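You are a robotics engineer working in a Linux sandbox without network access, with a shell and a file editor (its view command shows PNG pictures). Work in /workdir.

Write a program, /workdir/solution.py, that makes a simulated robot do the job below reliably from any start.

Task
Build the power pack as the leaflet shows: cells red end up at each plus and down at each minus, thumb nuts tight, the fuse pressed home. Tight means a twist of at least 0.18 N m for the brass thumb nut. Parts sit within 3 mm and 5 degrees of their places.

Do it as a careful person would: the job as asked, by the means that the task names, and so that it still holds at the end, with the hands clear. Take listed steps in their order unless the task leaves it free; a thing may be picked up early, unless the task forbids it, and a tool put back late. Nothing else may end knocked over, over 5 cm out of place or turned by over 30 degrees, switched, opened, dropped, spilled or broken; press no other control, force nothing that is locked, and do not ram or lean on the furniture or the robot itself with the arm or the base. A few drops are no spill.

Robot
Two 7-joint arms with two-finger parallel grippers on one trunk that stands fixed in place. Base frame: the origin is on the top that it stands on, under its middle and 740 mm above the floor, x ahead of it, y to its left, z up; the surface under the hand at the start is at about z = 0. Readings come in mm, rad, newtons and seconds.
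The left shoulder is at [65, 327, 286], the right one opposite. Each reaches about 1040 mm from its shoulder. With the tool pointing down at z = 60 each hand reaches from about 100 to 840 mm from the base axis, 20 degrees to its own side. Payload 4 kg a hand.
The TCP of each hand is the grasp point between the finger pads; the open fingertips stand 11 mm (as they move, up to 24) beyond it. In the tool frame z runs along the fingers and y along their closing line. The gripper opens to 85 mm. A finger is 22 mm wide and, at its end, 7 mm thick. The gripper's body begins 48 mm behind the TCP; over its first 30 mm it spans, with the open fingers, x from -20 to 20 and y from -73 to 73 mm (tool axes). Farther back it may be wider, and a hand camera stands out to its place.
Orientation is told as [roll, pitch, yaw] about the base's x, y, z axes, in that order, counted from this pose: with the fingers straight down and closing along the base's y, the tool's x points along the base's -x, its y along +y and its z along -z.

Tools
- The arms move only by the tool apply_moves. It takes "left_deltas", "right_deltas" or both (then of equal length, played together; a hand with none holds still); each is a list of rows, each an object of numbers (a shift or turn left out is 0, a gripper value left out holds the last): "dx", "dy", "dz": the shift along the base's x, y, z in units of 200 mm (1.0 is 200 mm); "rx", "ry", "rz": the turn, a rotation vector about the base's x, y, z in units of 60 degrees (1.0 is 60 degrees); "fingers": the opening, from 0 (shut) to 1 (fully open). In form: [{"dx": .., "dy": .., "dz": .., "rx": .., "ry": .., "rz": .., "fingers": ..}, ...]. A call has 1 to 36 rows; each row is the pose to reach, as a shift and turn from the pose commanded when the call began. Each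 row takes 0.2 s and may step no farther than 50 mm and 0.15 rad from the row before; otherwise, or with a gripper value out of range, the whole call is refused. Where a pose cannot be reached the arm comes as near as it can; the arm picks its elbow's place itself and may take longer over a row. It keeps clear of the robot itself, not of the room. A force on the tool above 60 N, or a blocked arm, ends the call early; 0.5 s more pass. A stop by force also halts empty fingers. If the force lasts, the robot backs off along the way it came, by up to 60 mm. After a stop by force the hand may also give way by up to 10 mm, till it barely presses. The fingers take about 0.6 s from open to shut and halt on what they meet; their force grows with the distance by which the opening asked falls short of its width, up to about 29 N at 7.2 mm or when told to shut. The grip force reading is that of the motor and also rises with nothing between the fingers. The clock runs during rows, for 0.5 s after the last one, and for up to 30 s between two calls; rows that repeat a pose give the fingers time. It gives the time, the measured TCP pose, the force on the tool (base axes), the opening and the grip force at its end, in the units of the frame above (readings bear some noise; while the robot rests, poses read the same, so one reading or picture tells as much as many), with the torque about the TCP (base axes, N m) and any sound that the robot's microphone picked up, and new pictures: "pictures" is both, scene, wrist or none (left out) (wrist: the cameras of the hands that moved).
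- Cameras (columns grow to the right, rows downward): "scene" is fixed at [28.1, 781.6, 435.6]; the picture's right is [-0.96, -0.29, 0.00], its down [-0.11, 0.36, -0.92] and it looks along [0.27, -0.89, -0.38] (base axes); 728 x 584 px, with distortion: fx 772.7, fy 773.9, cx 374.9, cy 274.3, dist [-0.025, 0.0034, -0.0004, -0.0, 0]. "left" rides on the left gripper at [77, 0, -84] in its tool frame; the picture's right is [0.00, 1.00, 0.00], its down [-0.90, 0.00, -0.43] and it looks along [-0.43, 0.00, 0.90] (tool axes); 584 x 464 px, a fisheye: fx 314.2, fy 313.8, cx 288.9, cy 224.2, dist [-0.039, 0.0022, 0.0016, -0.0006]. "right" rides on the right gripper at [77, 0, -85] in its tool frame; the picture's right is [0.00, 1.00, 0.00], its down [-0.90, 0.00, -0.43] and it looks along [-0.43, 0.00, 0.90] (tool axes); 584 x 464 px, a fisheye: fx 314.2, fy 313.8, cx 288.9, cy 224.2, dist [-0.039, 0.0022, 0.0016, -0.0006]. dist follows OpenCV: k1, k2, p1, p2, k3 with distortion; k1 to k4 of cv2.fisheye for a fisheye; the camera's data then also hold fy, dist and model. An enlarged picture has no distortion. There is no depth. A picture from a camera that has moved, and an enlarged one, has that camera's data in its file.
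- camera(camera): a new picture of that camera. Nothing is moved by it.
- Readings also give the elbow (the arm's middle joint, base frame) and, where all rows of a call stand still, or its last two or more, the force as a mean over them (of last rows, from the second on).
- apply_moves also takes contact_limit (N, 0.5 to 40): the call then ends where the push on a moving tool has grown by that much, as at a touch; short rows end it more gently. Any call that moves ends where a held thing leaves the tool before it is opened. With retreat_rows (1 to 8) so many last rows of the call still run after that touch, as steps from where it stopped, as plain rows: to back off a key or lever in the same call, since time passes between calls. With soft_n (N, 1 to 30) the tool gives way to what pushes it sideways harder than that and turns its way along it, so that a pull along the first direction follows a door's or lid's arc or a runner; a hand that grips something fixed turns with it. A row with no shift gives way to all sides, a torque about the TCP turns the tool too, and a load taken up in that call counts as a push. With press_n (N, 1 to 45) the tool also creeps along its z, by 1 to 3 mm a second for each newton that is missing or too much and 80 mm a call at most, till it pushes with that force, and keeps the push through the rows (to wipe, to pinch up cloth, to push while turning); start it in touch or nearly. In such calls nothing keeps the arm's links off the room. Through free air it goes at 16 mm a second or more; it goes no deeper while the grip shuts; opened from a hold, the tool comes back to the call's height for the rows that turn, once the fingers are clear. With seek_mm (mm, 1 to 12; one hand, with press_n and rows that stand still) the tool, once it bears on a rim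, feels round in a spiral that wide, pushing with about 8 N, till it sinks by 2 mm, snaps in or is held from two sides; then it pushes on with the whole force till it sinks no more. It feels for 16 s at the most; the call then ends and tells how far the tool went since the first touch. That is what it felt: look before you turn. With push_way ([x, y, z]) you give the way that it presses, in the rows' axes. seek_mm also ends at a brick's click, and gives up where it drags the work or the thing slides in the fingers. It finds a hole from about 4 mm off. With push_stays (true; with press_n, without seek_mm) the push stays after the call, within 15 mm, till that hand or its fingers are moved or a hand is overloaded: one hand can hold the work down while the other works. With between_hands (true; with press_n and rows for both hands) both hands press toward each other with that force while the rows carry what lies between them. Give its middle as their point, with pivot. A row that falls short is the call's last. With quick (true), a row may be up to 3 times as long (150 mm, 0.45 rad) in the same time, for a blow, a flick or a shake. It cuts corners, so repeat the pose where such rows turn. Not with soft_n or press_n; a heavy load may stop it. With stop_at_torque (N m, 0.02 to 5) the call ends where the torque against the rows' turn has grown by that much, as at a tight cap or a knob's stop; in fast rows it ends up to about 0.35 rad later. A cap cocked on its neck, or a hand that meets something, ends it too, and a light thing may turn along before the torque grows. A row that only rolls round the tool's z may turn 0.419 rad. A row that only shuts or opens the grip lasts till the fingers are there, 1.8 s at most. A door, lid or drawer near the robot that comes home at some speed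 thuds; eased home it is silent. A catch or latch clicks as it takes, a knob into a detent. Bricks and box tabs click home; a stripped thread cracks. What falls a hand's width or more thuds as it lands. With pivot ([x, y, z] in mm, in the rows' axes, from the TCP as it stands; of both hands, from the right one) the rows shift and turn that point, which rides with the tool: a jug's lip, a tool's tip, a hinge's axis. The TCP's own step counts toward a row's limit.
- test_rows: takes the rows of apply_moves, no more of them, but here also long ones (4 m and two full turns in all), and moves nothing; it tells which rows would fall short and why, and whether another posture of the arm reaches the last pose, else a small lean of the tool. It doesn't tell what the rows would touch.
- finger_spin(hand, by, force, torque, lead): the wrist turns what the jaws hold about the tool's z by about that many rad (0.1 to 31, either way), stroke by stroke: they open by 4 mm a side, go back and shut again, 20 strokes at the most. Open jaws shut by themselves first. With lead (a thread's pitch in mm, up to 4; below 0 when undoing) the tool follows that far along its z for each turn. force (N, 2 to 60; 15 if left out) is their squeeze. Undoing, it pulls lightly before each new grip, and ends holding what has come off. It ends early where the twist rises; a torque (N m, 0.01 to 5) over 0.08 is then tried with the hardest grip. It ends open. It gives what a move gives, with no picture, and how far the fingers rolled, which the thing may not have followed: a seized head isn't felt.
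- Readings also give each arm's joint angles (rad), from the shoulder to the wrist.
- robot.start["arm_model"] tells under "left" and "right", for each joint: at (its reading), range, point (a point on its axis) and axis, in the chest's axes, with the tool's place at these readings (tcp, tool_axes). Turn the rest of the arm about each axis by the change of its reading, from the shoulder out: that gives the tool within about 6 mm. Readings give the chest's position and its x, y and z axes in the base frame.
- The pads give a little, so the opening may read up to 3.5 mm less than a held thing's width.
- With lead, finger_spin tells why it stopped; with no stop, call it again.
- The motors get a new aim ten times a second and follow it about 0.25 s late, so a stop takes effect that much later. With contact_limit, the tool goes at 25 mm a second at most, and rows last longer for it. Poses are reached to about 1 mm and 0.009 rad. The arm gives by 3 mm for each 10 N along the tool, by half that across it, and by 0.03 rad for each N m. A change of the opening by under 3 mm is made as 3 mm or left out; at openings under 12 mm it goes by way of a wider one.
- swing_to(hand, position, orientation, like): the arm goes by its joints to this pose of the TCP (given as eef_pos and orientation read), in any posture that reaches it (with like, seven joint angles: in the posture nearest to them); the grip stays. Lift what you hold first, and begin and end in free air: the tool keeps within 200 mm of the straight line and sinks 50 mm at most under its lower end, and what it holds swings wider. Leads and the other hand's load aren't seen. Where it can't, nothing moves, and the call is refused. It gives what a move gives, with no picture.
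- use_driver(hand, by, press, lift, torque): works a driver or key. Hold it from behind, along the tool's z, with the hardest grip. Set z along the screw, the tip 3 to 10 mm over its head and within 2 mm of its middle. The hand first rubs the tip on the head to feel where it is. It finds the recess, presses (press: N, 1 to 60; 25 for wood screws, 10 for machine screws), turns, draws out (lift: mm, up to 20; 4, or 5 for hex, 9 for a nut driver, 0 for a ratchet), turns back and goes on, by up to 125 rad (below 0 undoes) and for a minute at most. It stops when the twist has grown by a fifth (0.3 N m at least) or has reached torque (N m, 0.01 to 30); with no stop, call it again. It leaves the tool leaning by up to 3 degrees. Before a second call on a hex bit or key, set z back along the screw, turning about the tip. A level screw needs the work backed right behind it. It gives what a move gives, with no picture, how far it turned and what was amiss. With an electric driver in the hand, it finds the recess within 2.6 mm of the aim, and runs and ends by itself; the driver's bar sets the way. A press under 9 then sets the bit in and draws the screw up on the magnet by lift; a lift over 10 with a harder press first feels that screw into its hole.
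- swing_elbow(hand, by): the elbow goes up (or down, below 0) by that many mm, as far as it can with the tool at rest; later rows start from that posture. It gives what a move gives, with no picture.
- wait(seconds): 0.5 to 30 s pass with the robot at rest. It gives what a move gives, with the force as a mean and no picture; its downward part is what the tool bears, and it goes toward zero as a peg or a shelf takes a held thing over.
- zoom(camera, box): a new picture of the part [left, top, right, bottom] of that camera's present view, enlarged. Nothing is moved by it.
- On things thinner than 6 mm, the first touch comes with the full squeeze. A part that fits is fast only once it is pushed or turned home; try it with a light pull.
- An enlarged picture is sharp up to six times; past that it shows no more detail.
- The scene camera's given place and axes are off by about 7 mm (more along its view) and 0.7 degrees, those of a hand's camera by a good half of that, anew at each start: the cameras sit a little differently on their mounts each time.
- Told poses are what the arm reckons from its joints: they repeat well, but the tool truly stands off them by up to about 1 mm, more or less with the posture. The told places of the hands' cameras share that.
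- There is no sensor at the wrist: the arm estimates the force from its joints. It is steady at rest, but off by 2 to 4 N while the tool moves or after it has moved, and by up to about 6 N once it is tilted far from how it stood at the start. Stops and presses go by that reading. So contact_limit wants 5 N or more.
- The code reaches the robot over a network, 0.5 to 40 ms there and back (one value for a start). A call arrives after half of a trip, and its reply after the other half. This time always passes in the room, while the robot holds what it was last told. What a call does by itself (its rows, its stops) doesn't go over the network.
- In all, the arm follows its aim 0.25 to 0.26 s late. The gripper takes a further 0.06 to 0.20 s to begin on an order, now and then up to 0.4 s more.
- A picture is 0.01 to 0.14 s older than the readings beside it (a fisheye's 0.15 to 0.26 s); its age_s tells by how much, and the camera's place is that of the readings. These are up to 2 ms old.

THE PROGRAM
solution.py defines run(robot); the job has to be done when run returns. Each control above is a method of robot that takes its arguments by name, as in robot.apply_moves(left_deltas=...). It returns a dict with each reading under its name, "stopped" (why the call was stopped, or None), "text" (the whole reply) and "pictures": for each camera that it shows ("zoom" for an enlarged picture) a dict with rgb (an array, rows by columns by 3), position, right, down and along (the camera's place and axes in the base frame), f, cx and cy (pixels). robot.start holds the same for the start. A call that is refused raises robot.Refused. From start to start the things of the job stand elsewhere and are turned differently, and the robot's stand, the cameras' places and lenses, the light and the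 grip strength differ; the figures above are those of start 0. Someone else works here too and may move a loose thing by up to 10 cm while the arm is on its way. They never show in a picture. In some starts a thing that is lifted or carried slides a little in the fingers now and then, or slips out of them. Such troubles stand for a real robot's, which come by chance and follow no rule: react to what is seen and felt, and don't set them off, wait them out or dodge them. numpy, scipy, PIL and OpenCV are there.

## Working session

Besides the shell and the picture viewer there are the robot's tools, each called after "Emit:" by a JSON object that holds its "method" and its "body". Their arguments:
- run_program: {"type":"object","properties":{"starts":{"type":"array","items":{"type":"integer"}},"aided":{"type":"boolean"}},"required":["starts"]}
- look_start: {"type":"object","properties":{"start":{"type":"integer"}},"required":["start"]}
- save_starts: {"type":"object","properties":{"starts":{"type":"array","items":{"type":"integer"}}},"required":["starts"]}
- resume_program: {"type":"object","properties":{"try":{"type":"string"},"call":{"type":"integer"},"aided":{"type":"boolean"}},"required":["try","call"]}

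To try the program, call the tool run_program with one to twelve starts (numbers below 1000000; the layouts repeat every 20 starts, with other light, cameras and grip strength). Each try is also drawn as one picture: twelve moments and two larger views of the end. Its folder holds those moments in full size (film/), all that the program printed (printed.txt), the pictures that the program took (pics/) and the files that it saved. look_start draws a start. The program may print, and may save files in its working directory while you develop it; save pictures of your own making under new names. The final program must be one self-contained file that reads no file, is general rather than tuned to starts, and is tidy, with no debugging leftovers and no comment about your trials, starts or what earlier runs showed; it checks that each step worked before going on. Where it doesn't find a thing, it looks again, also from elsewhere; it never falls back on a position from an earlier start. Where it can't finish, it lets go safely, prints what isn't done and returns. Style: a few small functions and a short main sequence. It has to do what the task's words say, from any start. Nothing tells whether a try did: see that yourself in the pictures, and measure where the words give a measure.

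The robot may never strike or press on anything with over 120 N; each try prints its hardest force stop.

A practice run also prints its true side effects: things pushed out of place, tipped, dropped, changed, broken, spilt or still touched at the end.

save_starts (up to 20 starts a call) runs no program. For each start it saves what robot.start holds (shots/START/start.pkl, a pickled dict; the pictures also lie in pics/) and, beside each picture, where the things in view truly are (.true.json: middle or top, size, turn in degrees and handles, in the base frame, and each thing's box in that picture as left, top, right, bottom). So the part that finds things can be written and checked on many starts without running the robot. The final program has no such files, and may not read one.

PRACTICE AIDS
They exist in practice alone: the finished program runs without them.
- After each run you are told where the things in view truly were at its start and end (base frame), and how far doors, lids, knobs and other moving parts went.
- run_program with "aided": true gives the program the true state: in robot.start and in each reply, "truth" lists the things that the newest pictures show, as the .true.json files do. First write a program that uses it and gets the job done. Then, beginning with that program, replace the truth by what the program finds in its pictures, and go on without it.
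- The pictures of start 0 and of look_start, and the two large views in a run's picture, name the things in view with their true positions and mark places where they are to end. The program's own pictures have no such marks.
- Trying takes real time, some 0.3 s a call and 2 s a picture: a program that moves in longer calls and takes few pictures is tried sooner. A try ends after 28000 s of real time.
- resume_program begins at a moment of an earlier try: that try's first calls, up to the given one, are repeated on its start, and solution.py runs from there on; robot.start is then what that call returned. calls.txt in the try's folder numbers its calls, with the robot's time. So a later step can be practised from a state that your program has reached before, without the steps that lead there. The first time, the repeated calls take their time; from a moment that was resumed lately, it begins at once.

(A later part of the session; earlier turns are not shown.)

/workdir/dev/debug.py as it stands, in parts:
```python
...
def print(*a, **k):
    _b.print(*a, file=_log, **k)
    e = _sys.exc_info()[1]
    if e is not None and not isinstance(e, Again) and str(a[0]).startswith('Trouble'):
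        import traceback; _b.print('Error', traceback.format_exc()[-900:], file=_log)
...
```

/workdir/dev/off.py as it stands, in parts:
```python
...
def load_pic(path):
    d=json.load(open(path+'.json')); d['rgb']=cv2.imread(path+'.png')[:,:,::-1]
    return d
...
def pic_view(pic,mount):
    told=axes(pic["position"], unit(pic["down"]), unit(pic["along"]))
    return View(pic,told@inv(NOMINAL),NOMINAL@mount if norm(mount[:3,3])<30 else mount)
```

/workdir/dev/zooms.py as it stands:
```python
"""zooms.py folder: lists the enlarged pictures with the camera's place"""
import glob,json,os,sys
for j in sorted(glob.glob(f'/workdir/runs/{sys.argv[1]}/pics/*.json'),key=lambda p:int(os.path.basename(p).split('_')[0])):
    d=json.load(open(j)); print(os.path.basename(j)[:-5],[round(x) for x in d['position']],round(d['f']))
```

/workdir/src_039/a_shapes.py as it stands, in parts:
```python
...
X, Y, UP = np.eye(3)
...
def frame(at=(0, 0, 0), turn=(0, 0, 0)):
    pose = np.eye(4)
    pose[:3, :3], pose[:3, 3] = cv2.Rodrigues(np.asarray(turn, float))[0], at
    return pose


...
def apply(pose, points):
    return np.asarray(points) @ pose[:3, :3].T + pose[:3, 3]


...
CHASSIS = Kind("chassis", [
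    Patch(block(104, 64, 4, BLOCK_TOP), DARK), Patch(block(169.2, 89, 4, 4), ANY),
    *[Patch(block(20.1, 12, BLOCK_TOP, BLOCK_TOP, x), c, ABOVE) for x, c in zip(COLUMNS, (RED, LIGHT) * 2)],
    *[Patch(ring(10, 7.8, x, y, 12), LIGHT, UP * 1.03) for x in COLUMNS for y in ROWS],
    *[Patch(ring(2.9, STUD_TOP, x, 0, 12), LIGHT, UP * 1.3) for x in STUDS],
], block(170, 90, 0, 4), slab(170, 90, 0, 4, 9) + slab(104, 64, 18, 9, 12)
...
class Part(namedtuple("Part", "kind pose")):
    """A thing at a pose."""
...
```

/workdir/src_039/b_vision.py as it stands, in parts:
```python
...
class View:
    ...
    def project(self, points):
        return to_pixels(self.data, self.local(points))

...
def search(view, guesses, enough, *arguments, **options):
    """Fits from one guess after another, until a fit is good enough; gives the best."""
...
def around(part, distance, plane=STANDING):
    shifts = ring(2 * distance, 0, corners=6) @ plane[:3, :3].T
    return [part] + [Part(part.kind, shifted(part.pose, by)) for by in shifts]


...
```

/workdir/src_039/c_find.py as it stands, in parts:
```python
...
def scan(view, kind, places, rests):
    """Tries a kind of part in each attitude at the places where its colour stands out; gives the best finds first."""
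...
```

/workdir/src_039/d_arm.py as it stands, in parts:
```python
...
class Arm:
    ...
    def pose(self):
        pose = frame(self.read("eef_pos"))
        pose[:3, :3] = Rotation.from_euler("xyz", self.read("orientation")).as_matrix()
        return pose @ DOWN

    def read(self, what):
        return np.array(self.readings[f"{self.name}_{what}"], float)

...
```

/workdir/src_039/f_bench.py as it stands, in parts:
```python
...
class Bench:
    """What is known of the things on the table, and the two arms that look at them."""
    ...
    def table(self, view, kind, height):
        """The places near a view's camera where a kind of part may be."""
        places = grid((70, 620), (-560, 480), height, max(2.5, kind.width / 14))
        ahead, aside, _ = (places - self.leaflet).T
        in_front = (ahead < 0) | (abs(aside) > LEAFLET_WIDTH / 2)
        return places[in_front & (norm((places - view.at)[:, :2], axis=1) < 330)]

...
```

```bash
cd /workdir; cat src/g_job.py; cat dev/debug.py dev/off.py dev/build.sh dev/sum.sh
```

```text
# ---------------------------------------------------------------- the job

STROKE, PITCH = 3 * 2 * np.pi / 14, 0.8
NUT_STARTED, NUT_HOME = PLATE_TOP + 14.5, PLATE_TOP + 9.7
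FUSE_SEAT = frame((0, 0, PLATE_TOP + 20.6), UP * np.pi / 2)


def resting_places(bench, kind, goals):
    """Poses for a part on bare spots, each with the cost of getting from there to the goals."""
    room, places = bench.room(), []
    spots = [spot for spot in bench.spots if gap(np.array([[*spot, 0]]), room.balls) > 50]
    stable = [rest for rest in kind.rests if not (kind is FUSE and Part(kind, rest).upright)]
    for spot, rest in product(spots[::len(spots) // 5 + 1], stable[:1] + stable[1::2]):
        onward = make_plans(bench.arms, Part(kind, shifted(rest, spot)), goals, room) if goals else []
        places += [(onward[0].cost if onward else 40, shifted(rest, spot) @ turn) for turn in kind.turns]
    return places


def first_plan(bench, part, goals):
    """The best plan for a part that the arm can follow."""
    for plan in make_plans(bench.arms, part, goals, bench.room(part))[:60:2]:
        arm = plan.arm
        bench.call_on(arm)
        there, on = arm.route(arm.aim, hover_over(plan.grasp), 150), arm.route(plan.grasp, plan.end, 170)
        if arm.can_follow(there + [plan.grasp] * 3 + on + [plan.end] * 3):
            return plan
    return None


def choose(bench, kind, goals):
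    """Picks a part that has fallen on the pack, or else the one that needs the least turning.

    Gives a plan that takes it to a goal or, failing that, to a better place.
    """
    parts = sorted((p for p in bench.loose if p.kind is kind), key=lambda p: -round(p.pose[2, 2] * goals[0][1][2, 2]))
    parts = [part for part in parts if bench.is_over_pack(part.at)] or parts
    if not parts:
        raise Again(f"no {kind.name} is to be seen")
    for by_stages in (False, True):
        ends = resting_places(bench, kind, goals) if by_stages else goals
        for part in parts:
            plan = first_plan(bench, part, ends)
            if plan:
                return plan
    bench.bumps.clear()
    bench.misses.append(parts[0])
    raise Again(f"no {kind.name} is within reach")


def confirmed_plan(bench, kind, goals):
    """A plan for a part whose pose a close look has confirmed."""
    plan, seen = choose(bench, kind, goals), []
    while not any(apart(plan.part.pose, part.pose) < 0.01 for part in seen):
        plan.arm.travel(hover_over(plan.grasp))
        seen.append(bench.measure(plan.arm, plan.part))
        plan = choose(bench, kind, goals)
    return plan


def fetch(bench, kind, goals):
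    """Takes a part and lifts it. Where the fingers meet something else, that place is noted."""
    _, arm, part, grasp, _ = confirmed_plan(bench, kind, goals)
    held = Part(kind, inv(grasp) @ part.pose)
    opening = held.span + PLAY
    arm.grip(opening)
    arm.travel(hover_over(grasp))
    arm.reach(backed_off(grasp, (max(part.top, 25) - grasp[2, 3] + 28) / np.cos(lean_of(grasp))))
    if arm.feel(grasp, 7) < 3.5:
        arm.grip(0)
    if not arm.holds(held):
        if arm.read("grip_width") > held.span:
            tips = [(x, y * (opening / 2 + 3.5), fingertip(opening)) for x in (-7, 7) for y in (-1, 1)]
            bench.bumps += [(*tip, 3) for tip in apply(arm.pose, tips)]
        arm.grip(opening)
        raise Again(f"the fingers did not close on the {kind.name}")
    bench.forget(part)
    arm.held = Part(kind, inv(arm.pose) @ part.pose)
    arm.held.pose[1, 3] = held.pose[1, 3]
    arm.rise()
    bench.measure_held(arm)
    return arm


def best_placing(bench, arm, goals):
    options = placings(arm, arm.held, goals, bench.room())
    return min(options, key=lambda option: option[0] + detour(arm, option[1]), default=(0, None))[1]


def let_go(arm):
    arm.grip(arm.read("grip_width") + 9)
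    arm.held = None
    arm.rise()


def put_down(bench, arm, goals=()):
    """Sets the held part on a bare spot."""
    kind = arm.held.kind
    tool = best_placing(bench, arm, resting_places(bench, kind, goals))
    if tool is None:
        raise Again(f"there is no way to put the {kind.name} down")
    arm.travel(shifted(tool, UP * 40))
    arm.feel(shifted(tool, UP * -8), 6)
    bench.loose.insert(0, Part(kind, arm.pose @ arm.held.pose))
    bench.spots = [spot for spot in bench.spots if norm((spot - bench.loose[0].at)[:2]) > 30]
    let_go(arm)


def carry_to(bench, kind, seat):
    """Brings a part of this kind over its seat, by way of a bare spot if need be. Gives the arm and the turned seat."""
    goals = [(0, bench.chassis.pose @ seat @ turn) for turn in kind.turns]
    if bench.busy_arm.held and (bench.attempt % 2 == 0 or not bench.busy_arm.holds(bench.busy_arm.held)):
        put_down(bench, bench.busy_arm, goals)
    for _ in range(3):
        arm = bench.busy_arm if bench.busy_arm.held else fetch(bench, kind, goals)
        tool = best_placing(bench, arm, goals)
        if tool is not None:
            arm.travel(shifted(tool, UP * (arm.height(tool) + 8 - tool[2, 3])))
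            return arm, inv(bench.chassis.pose) @ tool @ arm.held.pose
        put_down(bench, arm, goals)
    raise Again(f"the {kind.name} cannot be brought to its seat")


def line_up(bench, arm, seat, entry):
    """Measures the seat and the held part, and brings it to where it enters. Gives the tool's pose at the seat."""
    hover, kind = arm.aim, arm.held.kind
    if kind is PLATE:
        arm.reach(hover @ frame((0, 75, 0)))
    bench.measure_pack(arm)
    if kind is PLATE:
        arm.reach(hover)
    if kind is NUT:
        studs = Part(STUD_TIPS, bench.chassis.pose)
        view = bench.look(arm, studs, rod(20, PLATE_TOP, STUD_TOP, seat[0, 3]))
        bench.chassis = Part(CHASSIS, fit(view, studs, (2, 2, 0.01, 0.001, 0.001, 0.001), 2).part.pose)
    bench.measure_held(arm)
    nudge = apply(spin(2.4 * bench.attempt), X * 1.2 * (bench.attempt > 3))
    tool = shifted(bench.chassis.pose @ seat @ inv(arm.held.pose), nudge)
    arm.reach(shifted(tool, UP * (entry + 3)), contact_limit=14)
    return tool


def install(bench, kind, seat, entry):
    """Sets a part on its seat, which it enters over the last `entry` mm."""
    arm, seat = carry_to(bench, kind, seat)
    tool = line_up(bench, arm, seat, entry)
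    if arm.feel(shifted(tool, UP * -2), 7) > 2 + entry / 2:
        raise Again(f"the {kind.name} does not go in")
    let_go(arm)
    bench.fitted.append((kind, seat))
    bench.check_seated(arm, kind, seat)


def stand_over(bench, place, turns, swing=0.0):
    """Brings an upright hand over a place on the pack, in a turn from which it can swing both ways."""
    def cost(option):
        arm, tool = option[0], bench.chassis.pose @ frame(place) @ option[1]
        poses = [shifted(tool, UP * 50) @ spin(angle) for angle in np.linspace(-swing, swing, 5)]
        return awkwardness(arm, poses, 40, bench.room()) + detour(arm, tool)

    arm, turn = min(product(bench.arms, [DOWN @ turn for turn in turns]), key=cost)
    bench.call_on(arm)
    arm.travel(shifted(bench.chassis.pose @ frame(place) @ turn, UP * 60))
    bench.measure_pack(arm)
    return arm, bench.chassis.pose @ frame(place) @ turn


def run_down(arm, square):
    """Spins a nut down in strokes that clear the terminals, until two in a row stop at the torque."""
    stops = 0
    for _ in range(45):
        stroke = STROKE / 2 if stops else STROKE
        arm.reach(square @ spin(-stroke / 2))
        reply = arm.call("finger_spin", hand=arm.name, by=stroke, force=15, torque=0.22, lead=PITCH)
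        arm.aim, stops = arm.pose, stops + 1 if "torque" in (reply["stopped"] or "") else 0
        if stops == 2:
            return
    raise Again("the nut does not come tight")


def tighten(bench, x):
    """Screws a nut down, then gives it a last firm turn while pressing on it, so that the pack cannot turn along."""
    arm, tool = stand_over(bench, (x, 0, PLATE_TOP + 6.5), spins(2), STROKE / 2)
    square = backed_off(tool, fingertip(NUT.width))
    arm.grip(38)
    arm.reach(shifted(square, UP * 20))
    if arm.feel(square, 7) > 3.5:
        raise Again("the fingers met something on the way to the nut")
    run_down(arm, square)
    arm.reach(square @ spin(-0.35))
    arm.grip(0)
    arm.move(shifted(arm.aim, UP * -4))
    arm.follow(line(arm.aim, arm.aim @ spin(0.9), turn_step=0.03), stop_at_torque=0.4)
    arm.grip(38)
    arm.rise()
    bench.check_seated(arm, NUT, frame((x, 0, NUT_HOME)))


def fit_nut(bench, x):
    seat = frame((x, 0, NUT_STARTED))
    if not bench.adopt(NUT, seat):
        install(bench, NUT, seat, STUD_TOP + 9.7 - NUT_STARTED)
    tighten(bench, x)


def find_slot(arm, tool, across):
    """Dabs the fuse's blades on the holder, side by side, till they sink a little deeper than on its rim."""
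    rim = 0
    for offset in (2.4, 0, 1.2, -1.2, 2.4, -2.4, 0.6, -0.6, 1.8, -1.8, 3.6, -3.6, 4.8, -4.8):
        goal = shifted(tool, across * offset)
        arm.reach(shifted(goal, UP * 13))
        height = arm.feel(goal, 6)
        rim = max(rim, height)
        if 2.2 < rim - height < 5 and height > 1.5:
            return goal
        arm.reach(shifted(goal, UP * 13))
    raise Again("the fuse does not find its slot")


def plug_fuse(bench):
    """Pushes the fuse in, and lets go only once it has snapped in or withstands a light pull."""
    arm, seat = carry_to(bench, FUSE, FUSE_SEAT)
    tool = find_slot(arm, line_up(bench, arm, seat, 10), (bench.chassis.pose @ seat)[:3, 0])
    arm.move(shifted(tool, UP * -16), 8, contact_limit=24)
    if "snap" not in arm.readings["text"]:
        arm.move(arm.pose)
        if not arm.move(shifted(arm.aim, UP * 9), 8, contact_limit=6):
            raise Again("the fuse does not snap in")
        arm.move(shifted(arm.aim, UP * -6), 8, contact_limit=10)
    let_go(arm)
    bench.fitted.append((FUSE, seat))


def press_fuse(bench):
    """Presses the fuse home with the shut fingertips."""
    arm, tool = stand_over(bench, apply(FUSE_SEAT, UP * 10.6), spins(12))
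    touch = backed_off(tool, fingertip(0))
    arm.grip(0)
    arm.reach(shifted(touch, UP * 12))
    arm.move(shifted(touch, UP * -16), 4, contact_limit=30)
    arm.reach(shifted(touch, UP * 40), 12)
    arm.grip(60)
    bench.check_seated(arm, FUSE, FUSE_SEAT)


def fit_fuse(bench):
    if not bench.adopt(FUSE, FUSE_SEAT):
        plug_fuse(bench)
    press_fuse(bench)


def set_up(bench):
    for arm in bench.arms:
        bench.calibrate(arm)
    bench.survey()


def clear_away(bench):
    for arm in sorted(bench.arms, key=lambda arm: arm.parked):
        if arm.held:
            put_down(bench, arm)
        bench.park(arm)


def recover(bench):
    """After a mishap: lifts the hand clear and finds out anew where things are."""
    arm = bench.busy_arm
    if arm.read("grip_width") < 3:
        arm.held = None
    elif not arm.held:
        arm.grip(arm.read("grip_width") + 4)
    arm.rise()
    if not arm.held:
        arm.grip(85)
    bench.find_pack(arm)
    if not arm.held:
        bench.survey()


def insist(bench, action, *arguments):
    """Does a step, anew after each mishap; tells whether it worked in the end."""
    fitted = list(bench.fitted)
    for attempt in range(14):
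        bench.attempt, bench.fitted = attempt, list(fitted)
        try:
            if attempt:
                recover(bench)
            action(bench, *arguments)
            return True
        except (Again, ValueError, IndexError, cv2.error) as trouble:
            print(f"Trouble: {trouble}.")
    return False


def steps():
    """The leaflet's steps in their order: a name, an action and its arguments."""
    yield "finding the parts", set_up
    for sign, attitude, columns in (("plus", STANDING, COLUMNS[::2]), ("minus", FLIPPED, COLUMNS[1::2])):
        for x, y in product(columns, ROWS):
            yield f"a cell at {sign}", install, CELL, frame((x, y, 40.3)) @ attitude, BLOCK_TOP - 7.5
    for x in STUDS:
        yield "a spacer tube", install, TUBE, frame((x, 0, 38.3)), STUD_TOP - 4
    yield "the contact plate", install, PLATE, frame((0, 0, PLATE_TOP)), STUD_TOP - PLATE_TOP + 4
    for x in STUDS:
        yield "a thumb nut", fit_nut, x
    yield "the fuse", fit_fuse


def run(robot):
    bench, to_do = Bench(robot), list(steps())
    while to_do and insist(bench, *to_do[0][1:]):
        to_do.pop(0)
    insist(bench, clear_away)
    if to_do:
        print("Not done:", "; ".join(step[0] for step in to_do))


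# ======================= development layer =======================
import time as _time, pickle as _pickle, sys as _sys
np.set_printoptions(suppress=True, precision=2, linewidth=200)
_T = {'t': 0, 'truth': None, 'n': 0, 'pics': [], 'calls': 0}
import builtins as _b
_log = open('log.txt', 'w', buffering=1)
def print(*a, **k):
    _b.print(*a, file=_log, **k)
    e = _sys.exc_info()[1]
    if e is not None and not isinstance(e, Again) and str(a[0]).startswith('Trouble'):
        import traceback; _b.print('Error', traceback.format_exc()[-900:], file=_log)
_call = Arm.call
def _logged(self, control, **a):
    _T['calls'] += 1
    try: r = _call(self, control, **a)
    except Again as e:
        print('  !!', control, e); raise
    if r.get('truth'): _T['truth'] = r['truth']
    if control == 'test_rows':
        if 'short' in r['text']: print('  test_rows', self.name, r['text'][:230])
    elif control in ('wait', 'zoom', 'camera') and not _T.get('all'): pass
    elif 'time' in r:
        rows = a.get(self.name + '_deltas', [])
        opts = {k: v for k, v in a.items() if 'deltas' not in k and k != 'hand'}
        known = ('time', 'left_', 'right_', 'chest')
        extra = [l for l in r['text'].split('\n') if not l.startswith(known) and 'joints allow' not in l]
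        extra = [l.replace('the force on the tool', 'F')[:150] for l in extra]
        if control == 'swing_elbow': extra = [self.read('joint angles'), self.read('elbow')]
        print(f"  #{_T['calls']} {r['time']:.1f} {self.name[0]} {control[:5]} n{len(rows)} {opts or ''} p{self.read('eef_pos')} o{np.degrees(self.read('orientation')).round(1)} F{self.read('force')} M{self.read('moment')} w{self.read('grip_width')}/{self.read('gripper_force')} q{self.read('joint angles').round(1)}", *extra)
    return r
Arm.call = _logged
_fit = fit
def fit(view, part, spread, reach=4, floor=-10, basis=np.eye(4)):
    f = _fit(view, part, spread, reach, floor, basis)
    if _T.get('quiet'): return f
    d = inv(basis)[:3, :3] @ (f.part.at - part.at); w = inv(basis)[:3, :3] @ turn_between(part.pose, f.part.pose)
    _T['n'] += 1
    print(f"  fit{_T['n']} {part.kind.name} s={f.score:.2f} at{f.part.at} d{d} turn{np.degrees(w).round(1)} z{f.part.pose[:3,2]}")
    ims = []
    for m in [f.source]:
        view = m.view; im = view.data['rgb'][:, :, ::-1].copy()
        try:
            pts = outline(view, part.kind, f.part.pose)[0]; world = apply(f.part.pose, pts); px = view.project(world)
            for u, ok in zip(px, view.shows(world, px) & (world[:, 2] > floor)):
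                cv2.circle(im, tuple(int(np.clip(x, -999, 999) * 16) for x in u), 14, (0, 0, 255) if ok else (255, 0, 0), -1, cv2.LINE_AA, 4)
            for u in m.edges[abs(m.misfit(f.part.pose, view.pose)) < max(0.35, m.size)]: cv2.circle(im, tuple(int(x * 16) for x in u), 16, (0, 255, 0), -1, cv2.LINE_AA, 4)
        except Exception as e: print('draw', e)
        ims.append(cv2.resize(im, (int(im.shape[1] * 584 / im.shape[0]), 584)))
    cv2.imwrite(f"fit{_T['n']:03d}.jpg", np.hstack(ims))
    return f
_KINDS = {k.name: k for k in (CELL, TUBE, PLATE, NUT, FUSE, CHASSIS)}
def _save(b, name):
    enc = lambda p: p and (p.kind.name, p.pose)
    _pickle.dump(dict(loose=[enc(p) for p in b.loose], fitted=[(k.name, s) for k, s in b.fitted], chassis=enc(b.chassis), leaflet=b.leaflet, spots=b.spots,
        arms=[(a.mount, enc(a.held), a.parked) for a in b.arms]), open(f'{name}.pkl', 'wb'))
    print('SAVED', name, 'at call', _T['calls'])
def _load(b, path):
    d = _pickle.load(open(path, 'rb')); dec = lambda p: p and Part(_KINDS[p[0]], p[1])
    b.loose = [dec(p) for p in d['loose']]; b.fitted = [(_KINDS[k], s) for k, s in d['fitted']]; b.chassis = dec(d['chassis'])
    b.leaflet, b.spots = d.get('leaflet', X * 500), d.get('spots', [])
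    for a, (m, h, p) in zip(b.arms, d['arms']): a.mount, a.held, a.parked = m, dec(h), p
_insist = insist
def insist(bench, action, *arguments):
    k = _T['step'] = _T.get('step', -1) + 1
    print(f'STEP {k} {action.__name__} {arguments[0].name if arguments and hasattr(arguments[0], "name") else ""} real {_time.time() - _T["t0"]:.0f}')
    _save(bench, f'step{k:02d}')
    return _insist(bench, action, *arguments)
_T['t0'] = _time.time()
_survey = Bench.survey
def _s(self):
    _survey(self)
    print('SURVEY leaflet', self.leaflet, 'spots', len(self.spots), [(p.kind.name[:4], *p.at[:2].astype(int).tolist(), round(p.pose[2, 2])) for p in self.loose])
Bench.survey = _s
_first_plan = first_plan
def first_plan(bench, part, goals):
    t = _time.time(); p = _first_plan(bench, part, goals)
    print('  PLAN', part.kind.name, part.at, goals[0][1][:3, 3] if goals else None, p and (p.arm.name, round(float(p.cost), 2), 'lean', round(np.degrees(lean_of(p.grasp))), round(np.degrees(lean_of(p.end)))), f'{_time.time() - t:.1f}s')
    return p
_feel = Arm.feel
def _f(self, goal, force):
    r = _feel(self, goal, force); print(f'  FEEL left {r:.1f}'); return r
Arm.feel = _f
_check_seated = Bench.check_seated
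def _i(self, arm, kind, seat):
    r = False
    try: _check_seated(self, arm, kind, seat); r = True
    finally:
        at = (self.chassis.pose @ seat)[:3, 3]
        t = min([t for t in _T['truth'] or [] if kind.name in t.get('name', '')] or [{}], key=lambda t: norm(np.array(t.get('centre', (0, 0, 0))) - at))
        print('  SEATED', kind.name, r, 'at', at, 'up' if seat[2, 2] > 0 else 'down', 'truth', t.get('name'), t.get('centre'), t.get('tilt'))
Bench.check_seated = _i
_solve = solve_mount
def solve_mount(fits, told):
    m, e = _solve(fits, told); d = inv(told) @ m; print('  MOUNT', d[:3, 3], turn_between(np.eye(4), d) * 1000, round(e, 2)); return m, e
def _resume(robot, folder, first, last=99, skip=(), saved=None):
    """goes on from the state saved before a step"""
    bench = Bench(robot); _load(bench, f'/workdir/runs/{folder}/step{saved or first:02d}.pkl')
    bench.surveys = 1
    for k, step in enumerate(steps()):
        _T['step'] = k - 1
        if first <= k <= last and k not in skip and not insist(bench, *step[1:]): break
    _save(bench, 'end')
    return bench
def _truth_parts(truth):
    out = []
    for t in truth:
        c = np.array(t['centre'], float); yaw = np.radians(t['yaw']); n = t['name']
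        if 'chassis' in n: out.append(Part(CHASSIS, frame([c[0], c[1], 0], UP * yaw)))
        elif n == 'pack cell' and t['tilt'] in (0, 180): out.append(Part(CELL, frame(c - [0, 0, .5]) @ (FLIPPED if t['tilt'] else np.eye(4))))
        elif 'tube' in n: out.append(Part(TUBE, frame(c)))
        elif 'plate' in n: out.append(Part(PLATE, frame([c[0], c[1], c[2] - 4], UP * yaw)))
        elif 'nut' in n: out.append(Part(NUT, frame(c + [0, 0, 2])))
        elif 'fuse' in n:
            P = frame(c, UP * yaw) @ frame(turn=X * np.radians(t['tilt'])) @ spin(np.pi / 2) @ frame((0, 0, 4.6))
            out.append(Part(FUSE, P))
    return out
_T['held'] = []
_fit_held = fit_held
def fit_held(view, held):
    f = _fit_held(view, held); new = inv(view.tool) @ f.part.pose
    print('  HELD', held.kind.name, f's={f.score:.2f}', 'd', new[:3, 3] - held.at, 'turn', np.degrees(turn_between(held.pose, new)).round(1))
    t = [t for t in _T['truth'] or [] if held.kind.name in t.get('name', '')]
    _T['held'].append(dict(kind=held.kind.name, pose=held.pose, tool=view.tool, mount=inv(view.tool) @ view.pose, score=f.score, new=new, step=_T.get('step'), truth=t,
        cam={k: view.data[k] for k in ('position', 'f', 'cx', 'cy')}, n=_T['n']))
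    _pickle.dump(_T['held'], open('held.pkl', 'wb'))
    return f
"""offline harness: loads the sources without running"""
import glob,pickle,json,sys,os,time
import numpy as np
np.set_printoptions(suppress=True, precision=2, linewidth=200)
src=''.join(open(f).read() for f in sorted(glob.glob('/workdir/src/[a-z]_*.py')))
open('/tmp/all.py','w').write(src)
exec(compile(src,'/tmp/all.py','exec'))
class Fake:
    class Refused(Exception): pass
    def __init__(s,n): s.start=pickle.load(open(f'/workdir/shots/{n}/start.pkl','rb'))
    def camera(s,camera): return {'pictures':s.start['pictures']}
def load_pic(path):
    d=json.load(open(path+'.json')); d['rgb']=cv2.imread(path+'.png')[:,:,::-1]
    return d
NOMINAL=axes((77,0,-84.5),unit([-.9,0,-.43]),unit([-.43,0,.9]))
def pic_view(pic,mount):
    told=axes(pic["position"], unit(pic["down"]), unit(pic["along"]))
    return View(pic,told@inv(NOMINAL),NOMINAL@mount if norm(mount[:3,3])<30 else mount)
#!/bin/bash
# build.sh [extra files]: concatenates the sources (and the development files given) into solution.py
cd /workdir; cat src/[a-z]_*.py > solution.py
for f in "$@"; do cat dev/$f >> solution.py; done
python3 -m py_compile solution.py && wc -l solution.py; date
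#!/bin/bash
# sum.sh run-folder-prefix : short account of tries
for d in /workdir/runs/$1*; do echo "== $(basename $d) $(grep '^STEP' $d/log.txt | tail -1)"; grep -h "^STEP\|Trouble\|Not done\|!!\|Error\|thud\|crack\|left the tool" $d/log.txt | sed 's/^STEP \([0-9]*\) .*/S\1/; s/^ *\(#[0-9]* [0-9.]*\) .* \(heard.*\|stopped in.*\)/\1 \2/; s/; the commanded.*//; s/^Trouble: //' | cut -c1-${2:-120} | awk '/^S[0-9]/{s=$0;next}{print s": "$0}' | uniq -c | sed 's/^ *1 //; s/^ *//'; tail -n 8 $d/printed.txt | cut -c1-200; done
```

```bash
cd /workdir; cat runs/039_start105/printed.txt | head -40 | cut -c1-200; python3 dev/zooms.py runs/039_start105 | sed -n '1,400p' | awk '{print}' | grep -n "" | sed -n '60,110p' | cut -c1-140; cat dev/tile.py; head -5 runs/039_start105/calls.txt | cut -c1-300
```

```text
Trouble: the cell does not go in.
Trouble: the cell does not go in.
Trouble: the left hand did not get there: stopped in row 3 (left hand): the force on the tool changed by as much as was asked; the commanded pose now lies on the row's line, as far along as the tool g
Trouble: the left hand did not get there: stopped in row 3 (left hand): the force on the tool changed by as much as was asked; the commanded pose now lies on the row's line, as far along as the tool g
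Trouble: the left hand did not get there: out of reach.
Trouble: the left hand did not get there: out of reach.
Trouble: the left hand did not get there: stopped in row 3 (left hand): the force on the tool changed by as much as was asked; the commanded pose now lies on the row's line, as far along as the tool g
Trouble: the cell is not where it was.
Trouble: the right hand did not get there: out of reach.
Trouble: the left hand did not get there: out of reach.
Trouble: the right hand did not get there: out of reach.
Trouble: the left hand did not get there: out of reach.
Trouble: the right hand did not get there: out of reach.
Trouble: the cell is not in its seat.
Trouble: the cell is not in its seat.
Trouble: the fingers did not close on the cell.
Trouble: no cell is within reach.
Trouble: no cell is within reach.
Trouble: no cell is within reach.
Trouble: the cell cannot be brought to its seat.
Trouble: the cell cannot be brought to its seat.
Trouble: the cell cannot be brought to its seat.
Trouble: the cell is not in the fingers as it was.
Trouble: the cell is not in the fingers as it was.
Trouble: the cell cannot be brought to its seat.
Trouble: the cell cannot be brought to its seat.
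Trouble: the cell cannot be brought to its seat.
Trouble: the cell cannot be brought to its seat.
Trouble: the cell cannot be brought to its seat.
Trouble: the cell cannot be brought to its seat.
Trouble: the cell cannot be brought to its seat.
Trouble: the cell is not in the fingers as it was.
Trouble: the cell cannot be brought to its seat.
Not done: a cell at minus; a spacer tube; a spacer tube; the contact plate; a thumb nut; a thumb nut; the fuse
import sys,cv2,numpy as np
def tile(ims,cols,size=None,out='/workdir/dev/v.png',labels=None):
    h=max(i.shape[0] for i in ims); w=max(i.shape[1] for i in ims)
    o=[]
    for k,i in enumerate(ims):
        c=np.zeros((h,w,3),np.uint8); c[:i.shape[0],:i.shape[1]]=i
        if size: c=cv2.resize(c,(size,int(size*h/w)),interpolation=cv2.INTER_AREA)
        if labels: cv2.putText(c,str(labels[k]),(4,16),0,0.55,(0,255,255),1,cv2.LINE_AA)
        o.append(c)
    while len(o)%cols: o.append(np.zeros_like(o[0]))
    cv2.imwrite(out,np.vstack([np.hstack(o[r:r+cols]) for r in range(0,len(o),cols)]))
if __name__=='__main__':
    cols=int(sys.argv[1]); size=int(sys.argv[2]) or None
    tile([cv2.imread(f) for f in sys.argv[3:]],cols,size,labels=[f.split('/')[-1][:-4] for f in sys.argv[3:]])
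1 0.1 s camera
2 0.1 s camera
3 7.8 s apply_moves
4 9.0 s apply_moves
5 12.3 s apply_moves
```

```bash
cd /workdir; cat dev/zooms.py; python3 dev/zooms.py runs/039_start105 | tr '\n' ';' | cut -c1-4200
```

```text
"""zooms.py folder: lists the enlarged pictures with the camera's place"""
import glob,json,os,sys
for j in sorted(glob.glob(f'/workdir/runs/{sys.argv[1]}/pics/*.json'),key=lambda p:int(os.path.basename(p).split('_')[0])):
    d=json.load(open(j)); print(os.path.basename(j)[:-5],[round(x) for x in d['position']],round(d['f']))
```

```bash
cd /workdir; python3 dev/zooms.py 039_start105 | sed 's/_zoom/z/; s/_left/l/; s/_right/r/; s/, /,/g' | tr '\n' ';' | cut -c1-5200
```

```text
000l [362,133,336] 314;000_scene [144,-810,524] 677;000r [412,-238,397] 314;001l [362,133,336] 314;002r [412,-238,397] 314;009l [290,-76,356] 314;012z [290,-76,356] 967;015z [262,16,276] 707;019z [386,-87,235] 590;023z [383,-90,235] 617;026z [314,57,275] 725;032r [292,77,354] 314;034z [292,77,354] 1047;038z [297,48,275] 723;042z [287,40,235] 550;045z [408,-71,235] 592;049z [414,-59,274] 736;053r [374,3,354] 314;056r [350,-309,354] 314;060r [282,-176,355] 314;066l [372,-3,356] 314;069l [348,309,355] 314;073l [280,176,355] 314;078z [447,69,219] 1052;092z [448,68,269] 1157;095z [304,-53,275] 734;097z [304,-53,275] 1162;106l [290,-75,355] 314;108z [290,-75,355] 956;112z [306,-53,274] 722;114z [306,-53,274] 1160;123l [289,-76,355] 314;125z [289,-76,355] 962;135z [419,-176,219] 1104;145z [429,-176,276] 1147;148z [328,-55,274] 665;151z [328,-55,274] 1151;156l [291,-76,355] 314;158z [291,-76,355] 954;161z [330,-55,274] 662;164z [330,-55,274] 1151;169l [291,-76,355] 314;171z [291,-76,355] 956;181z [440,-77,219] 1107;191z [446,-76,276] 1158;194z [326,-56,275] 677;196z [326,-56,275] 1158;202l [290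,-76,355] 314;204z [290,-76,355] 963;207z [325,-56,274] 677;209z [325,-56,274] 1158;214l [290,-76,356] 314;216z [290,-76,356] 967;226z [219,-196,219] 1104;236z [216,-198,276] 1151;239z [327,-56,274] 670;241z [327,-56,274] 1154;246l [290,-76,355] 314;248z [290,-76,355] 957;257z [218,-116,220] 1135;263l [289,-76,355] 314;265z [289,-76,355] 960;268l [414,-19,355] 314;272l [412,293,355] 314;275l [309,185,355] 314;279r [416,20,355] 314;283r [414,-292,355] 314;286r [311,-184,355] 314;291z [328,97,219] 1045;301r [292,77,354] 314;303z [292,77,354] 1050;306r [364,-32,355] 314;309r [304,-325,354] 314;313r [307,-175,355] 314;317l [362,33,355] 314;320l [302,326,354] 314;323l [304,176,355] 314;328z [304,-52,219] 1052;338l [289,-76,355] 314;340z [289,-76,355] 959;343l [305,-35,355] 314;346l [322,281,355] 314;349l [202,192,355] 314;354r [308,36,354] 314;357r [325,-280,354] 314;360r [205,-192,354] 314;365z [325,95,218] 1044;375r [291,77,354] 314;377z [291,77,354] 1051;380r [402,-6,354] 314;383r [368,-314,354] 314;386r [315,-174,354] 314;391l [399,8,355] 314;394l [365,315,354] 314;397l [313,175,355] 314;402z [304,-52,218] 1047;412l [290,-77,355] 314;414z [290,-77,355] 958;417l [416,23,355] 314;420l [368,322,354] 314;423l [344,173,355] 314;428r [418,-22,354] 314;431r [370,-321,354] 314;434r [345,-173,354] 314;439z [325,100,218] 1042;449r [292,77,353] 314;451z [292,77,354] 1047;454r [315,38,354] 314;457r [338,-276,354] 314;460r [211,-196,354] 314;464l [314,-38,354] 314;468l [337,277,354] 314;471l [209,196,355] 314;475z [268,-31,219] 1050;486z [262,-26,280] 1155;489z [258,-22,275] 739;491z [258,-22,275] 1155;497z [258,-21,222] 563;499z [258,-21,222] 1960;503z [287,129,219] 1054;512z [285,130,269] 1150;515z [416,-38,273] 727;517z [416,-38,273] 1151;524z [414,-38,220] 564;526z [414,-38,220] 1966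;530z [428,166,203] 953;539z [418,170,256] 1054;542z [382,-88,260] 638;544z [382,-88,260] 1054;550z [381,-89,207] 507;552z [381,-89,208] 1729;556z [325,168,204] 963;565z [315,170,256] 1064;569z [412,-95,263] 750;571z [412,-95,263] 1064;577z [413,-96,209] 614;579z [413,-96,209] 1750;585l [290,-77,355] 314;587z [290,-77,355] 990;590l [345,25,355] 314;593l [291,324,355] 314;596l [280,175,355] 314;600r [346,-25,353] 314;603r [291,-324,354] 314;607r [281,-174,353] 314;611z [294,19,218] 1043;620z [292,16,267] 1130;623z [291,18,272] 686;625z [291,18,272] 1133;632z [292,17,222] 528;634z [292,17,222] 1957;638z [354,290,218] 1043;647z [357,292,268] 1145;650z [334,70,274] 859;652z [334,70,275] 1160;658z [335,71,225] 703;660z [335,71,226] 2005;664z [307,244,218] 1045;673z [305,244,268] 1137;676z [368,66,272] 866;678z [369,66,272] 1134;685z [368,65,221] 698;687z [368,65,221] 1939;691z [328,312,218] 1046;700z [331,310,268] 1137;703z [324,24,273] 709;705z [324,24,273] 1136;711z [324,23,222] 537;713z [324,23,222] 1936;719r [292,77,354] 314;721z [292,77,354] 1063;724r [414,11,354] 314;727r [400,-302,354] 314;730r [316,-178,354] 314;735l [412,-10,356] 314;738l [397,302,356] 314;741l [313,179,355] 314;747z [319,163,125] 719;762r [291,79,354] 314;764z [291,79,354] 1094;767r [390,17,355] 314;770r [379,-298,355] 314;773r [289,-178,355] 314;777l [387,-14,354] 314;780l [377,300,355] 314;783l [287,180,354] 314;790l [290,-76,354] 314;792z [290,-76,354] 910;795l [327,22,355] 314;798l [275,323,355] 314;801l [261,174,354] 314;805r [330,-20,355] 314;808r [277,-321,354] 314;811r [263,-171,354] 314;817z [436,136,103] 679;825l [290,-76,356] 314;827z [290,-76,356] 923;830l [346,-34,355] 314;833l [362,280,355] 314;836l [240,194,355] 314;840r [347,38,355] 314;843r [365,-276,354] 314;846r [242,-191,355] 314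;853z [330,68,228] 1145;859r [291,80,354] 314;861z [291,80,354] 1110;864r [428,-20,355] 314;867r [381,-319,354] 314;870r [355,-171,355] 314;874l [425,22,355] 314;877l [378,322,355] 314;880l [353,174,355] 314;885z [252,-46,203] 959;894z [267,-28,280] 1151;903z [305,82,203] 960;912z [299,90,256] 1063;915z [292,-166,262] 896;917z [292,-166,262] 1061;924z [294,-167,211] 766;927z [294,-167,211] 1769;931z [179,-194,218] 1102;941z [176,-191,276] 1159;951z [180,-153,219] 1103;960z [183,-154,276]
```

```bash
cd /workdir; P=runs/039_start105/pics; python3 dev/tile.py 4 440 $P/078_zoom.png $P/092_zoom.png $P/095_zoom.png $P/097_zoom.png $P/108_zoom.png $P/112_zoom.png $P/114_zoom.png $P/125_zoom.png $P/135_zoom.png $P/145_zoom.png $P/148_zoom.png $P/151_zoom.png
```

```text
(no output)
```

View /workdir/dev/v.png

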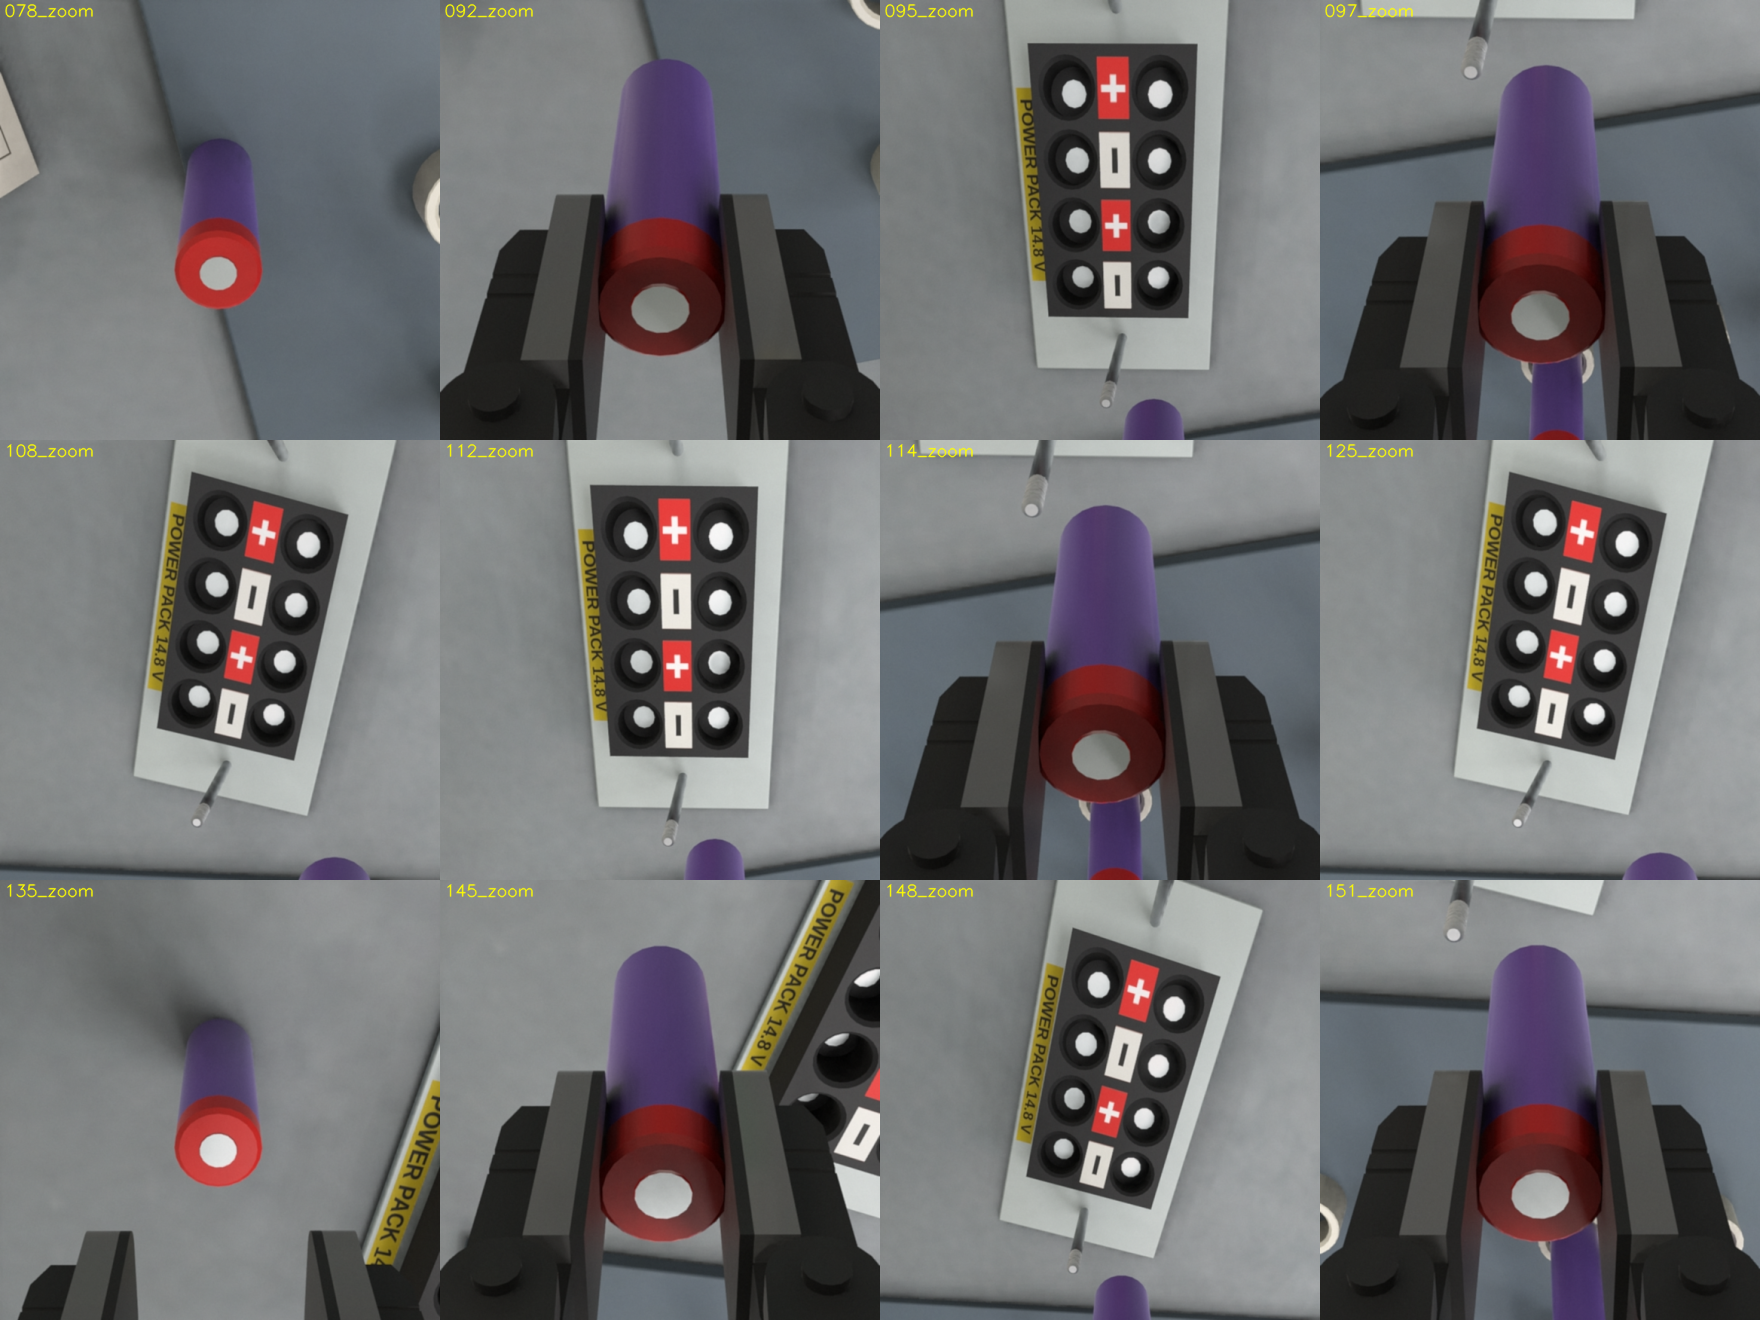

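```bash
cd /workdir; cat > dev/t105.py <<'E'
exec(open('/workdir/dev/off.py').read())
P='/workdir/runs/039_start105/pics/'
b=Bench.__new__(Bench); b.leaflet=X*450; b.fitted=[]; b.chassis=None
def yaw(p): return round(np.degrees(np.arctan2(p.pose[1,0],p.pose[0,0])))
for wide,z in (('009_left','012_zoom'),('032_right','034_zoom')):
    v=pic_view(load_pic(P+wide),np.eye(4)); vz=pic_view(load_pic(P+z),np.eye(4))
    for f in scan(v,CHASSIS,b.table(v,CHASSIS,0),CHASSIS.rests)[:8]:
        g=search(vz,around(f.part,9),0.75,(8,8,6,.01,.01,.15),8)
        print(wide,f.part.at,yaw(f.part),round(f.score,2),'->',g.part.at,yaw(g.part),round(g.score,2))
E
python3 dev/t105.py
```

```text
009_left [327.14 -45.71   0.  ] 80 0.59 -> [329.14 -45.74  -0.79] 77 0.99
009_left [327.14 -45.71   0.  ] -100 0.53 -> [329.14 -45.74  -0.81] -103 0.9
009_left [327.14 -45.71   0.  ] 75 0.51 -> [329.14 -45.74  -0.79] 77 0.99
009_left [327.14 -45.71   0.  ] -105 0.44 -> [329.14 -45.74  -0.81] -103 0.9
009_left [320.71 -71.43   0.  ] -105 0.37 -> [323.58 -70.09  -0.7 ] -103 0.69
009_left [327.14 -45.71   0.  ] 85 0.36 -> [329.14 -45.74  -0.79] 77 0.99
009_left [327.14 -71.43   0.  ] -100 0.36 -> [323.58 -70.09  -0.7 ] -103 0.69
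009_left [320.71 -71.43   0.  ] 75 0.32 -> [323.58 -70.09  -0.7 ] 77 0.64
032_right [333.57 -45.71   0.  ] 75 0.56 -> [332.99 -46.35  -0.11] 77 0.98
032_right [333.57 -45.71   0.  ] 80 0.54 -> [332.99 -46.35  -0.11] 77 0.98
032_right [333.57 -45.71   0.  ] -105 0.44 -> [332.99 -46.35  -0.09] -103 0.88
032_right [333.57 -45.71   0.  ] -100 0.43 -> [332.99 -46.35  -0.09] -103 0.88
032_right [327.14 -45.71   0.  ] 70 0.37 -> [332.99 -46.35  -0.11] 77 0.98
032_right [333.57 -45.71   0.  ] 85 0.33 -> [332.99 -46.35  -0.11] 77 0.98
032_right [333.57 -52.14   0.  ] 75 0.33 -> [332.99 -46.35  -0.11] 77 0.98
032_right [333.57 -52.14   0.  ] 85 0.32 -> [332.99 -46.35  -0.11] 77 0.98
```

```bash
cd /workdir; cat > dev/t105.py <<'E'
exec(open('/workdir/dev/off.py').read())
P='/workdir/runs/039_start105/pics/'
def yaw(p): return round(np.degrees(np.arctan2(p.pose[1,0],p.pose[0,0])))
c=Part(CHASSIS,frame((329,-46,0),UP*np.radians(77)))
for z in (12,15,19,23,26,34,38,42,45,49,95,108,112,125,148):
    vz=pic_view(load_pic(P+f'{z:03d}_zoom'),np.eye(4))
    g=search(vz,around(c,9),0.75,(8,8,6,.01,.01,.15),8)
    print(z,g.part.at,yaw(g.part),round(g.score,2),'tool',vz.tool[:3,3], 'in chassis',apply(inv(g.part.pose),vz.tool[:3,3]),'zoomcentre',vz.project(g.part.at+UP*27))
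E
python3 dev/t105.py; sed -n 76,125p runs/039_start105/calls.txt | tr '\n' ';'
```

```text
12 [329.14 -45.74  -0.79] 77 0.99 tool [289.33   0.47 271.1 ] in chassis [ 36.88  48.64 271.88] zoomcentre [323.94 256.16]
15 [325.89 -46.14  -1.38] 77 0.99 tool [336.51  33.69 190.91] in chassis [ 79.92   6.74 192.42] zoomcentre [271.39 277.77]
19 [327.97 -45.82  -1.89] 77 0.97 tool [389.66  -9.7  150.65] in chassis [ 49.63 -51.97 152.37] zoomcentre [238.3  269.04]
23 [329.07 -43.38  -1.16] 77 0.99 tool [307.61 -73.76 150.54] in chassis [-33.23  14.68 151.9 ] zoomcentre [423.82 306.51]
26 [326.65 -41.95  -1.57] 77 0.99 tool [278.28 -11.12 190.26] in chassis [ 20.14  54.69 191.56] zoomcentre [262.71 391.05]
34 [332.99 -46.35  -0.11] 77 0.98 tool [290.67  -0.09 269.51] in chassis [ 34.46  50.26 270.03] zoomcentre [249.15 395.86]
38 [331.12 -42.58  -0.4 ] 77 0.98 tool [370.15  24.01 190.3 ] in chassis [ 74.12 -24.38 190.35] zoomcentre [282.59 325.88]
42 [332.73 -46.1   -0.02] 77 0.99 tool [283.84 -37.08 149.96] in chassis [ -2.98  48.64 150.31] zoomcentre [198.33 415.84]
45 [329.31 -47.48  -1.47] 77 0.81 tool [331.49 -80.4  150.17] in chassis [-32.02  -9.81 151.53] zoomcentre [399.23 340.73]
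49 [326.26 -45.28  -0.17] 77 0.96 tool [383.89  11.82 189.51] in chassis [ 68.65 -41.47 190.07] zoomcentre [286.05 263.15]
95 [327.95 -46.25  -1.32] 77 0.97 tool [322.96  22.19 190.6 ] in chassis [ 65.82  19.73 191.89] zoomcentre [312.01 257.18]
108 [328.96 -45.42  -0.94] 77 0.98 tool [288.95   1.77 270.17] in chassis [ 37.81  49.12 271.08] zoomcentre [327.08 249.11]
112 [328.02 -46.36  -0.92] 77 0.98 tool [323.95  22.48 190.44] in chassis [ 66.49  18.91 191.3 ] zoomcentre [313.64 258.36]
125 [329.11 -45.64  -0.9 ] 77 0.99 tool [288.68   0.64 270.46] in chassis [ 36.73  49.36 271.35] zoomcentre [326.18 248.46]
148 [328.63 -45.86  -1.59] 77 1.0 tool [324.13  21.14 188.79] in chassis [ 64.86  19.12 190.22] zoomcentre [312.74 270.78]
76 162.6 s zoom;77 164.2 s wait;78 164.2 s zoom;79 168.4 s apply_moves;80 169.1 s apply_moves;81 170.1 s apply_moves;82 171.0 s apply_moves;83 172.9 s apply_moves;84 174.3 s apply_moves;85 175.3 s wait;86 175.3 s camera;87 176.3 s wait;88 176.4 s zoom;89 178.2 s apply_moves;90 179.3 s wait;91 179.3 s zoom;92 180.8 s wait;93 180.8 s zoom;94 185.0 s apply_moves;95 185.7 s apply_moves;96 186.7 s apply_moves;97 187.6 s apply_moves;98 189.6 s apply_moves;99 190.9 s apply_moves;100 191.9 s wait;101 191.9 s camera;102 193.0 s wait;103 193.0 s zoom;104 219.4 s apply_moves;105 222.3 s apply_moves;106 223.0 s apply_moves;107 224.4 s apply_moves;108 226.1 s apply_moves;109 227.9 s test_rows;110 228.9 s apply_moves;111 229.9 s wait;112 229.9 s zoom;113 232.7 s test_rows;114 233.9 s apply_moves;115 234.9 s apply_moves;116 235.8 s apply_moves;117 237.2 s apply_moves;118 238.3 s apply_moves;119 240.6 s apply_moves;120 241.6 s wait;121 241.6 s zoom;122 243.3 s apply_moves;123 244.3 s wait;124 244.4 s zoom;125 245.8 s wait;
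```

```bash
cd /workdir; cat > dev/findz.py <<'E'
"""findz.py: zoom pictures of run folders in which a lot of green shows (the plate)"""
import glob,cv2,sys,numpy as np
out=[]
for d in sys.argv[1:]:
    for f in sorted(glob.glob(f'/workdir/runs/{d}/pics/*_zoom.png')):
        im=cv2.imread(f,cv2.IMREAD_REDUCED_COLOR_8).astype(float); b,g,r=im.transpose(2,0,1)
        if ((g>1.35*r)&(g>1.1*b)&(g>40)).mean()>0.12: out.append(f); break
print(' '.join(out))
E
python3 dev/tile.py 3 480 $(python3 dev/findz.py 039_start103 039_start108 039_start100 039_start101 039_start102 039_start104)
```

```text
(no output)
```

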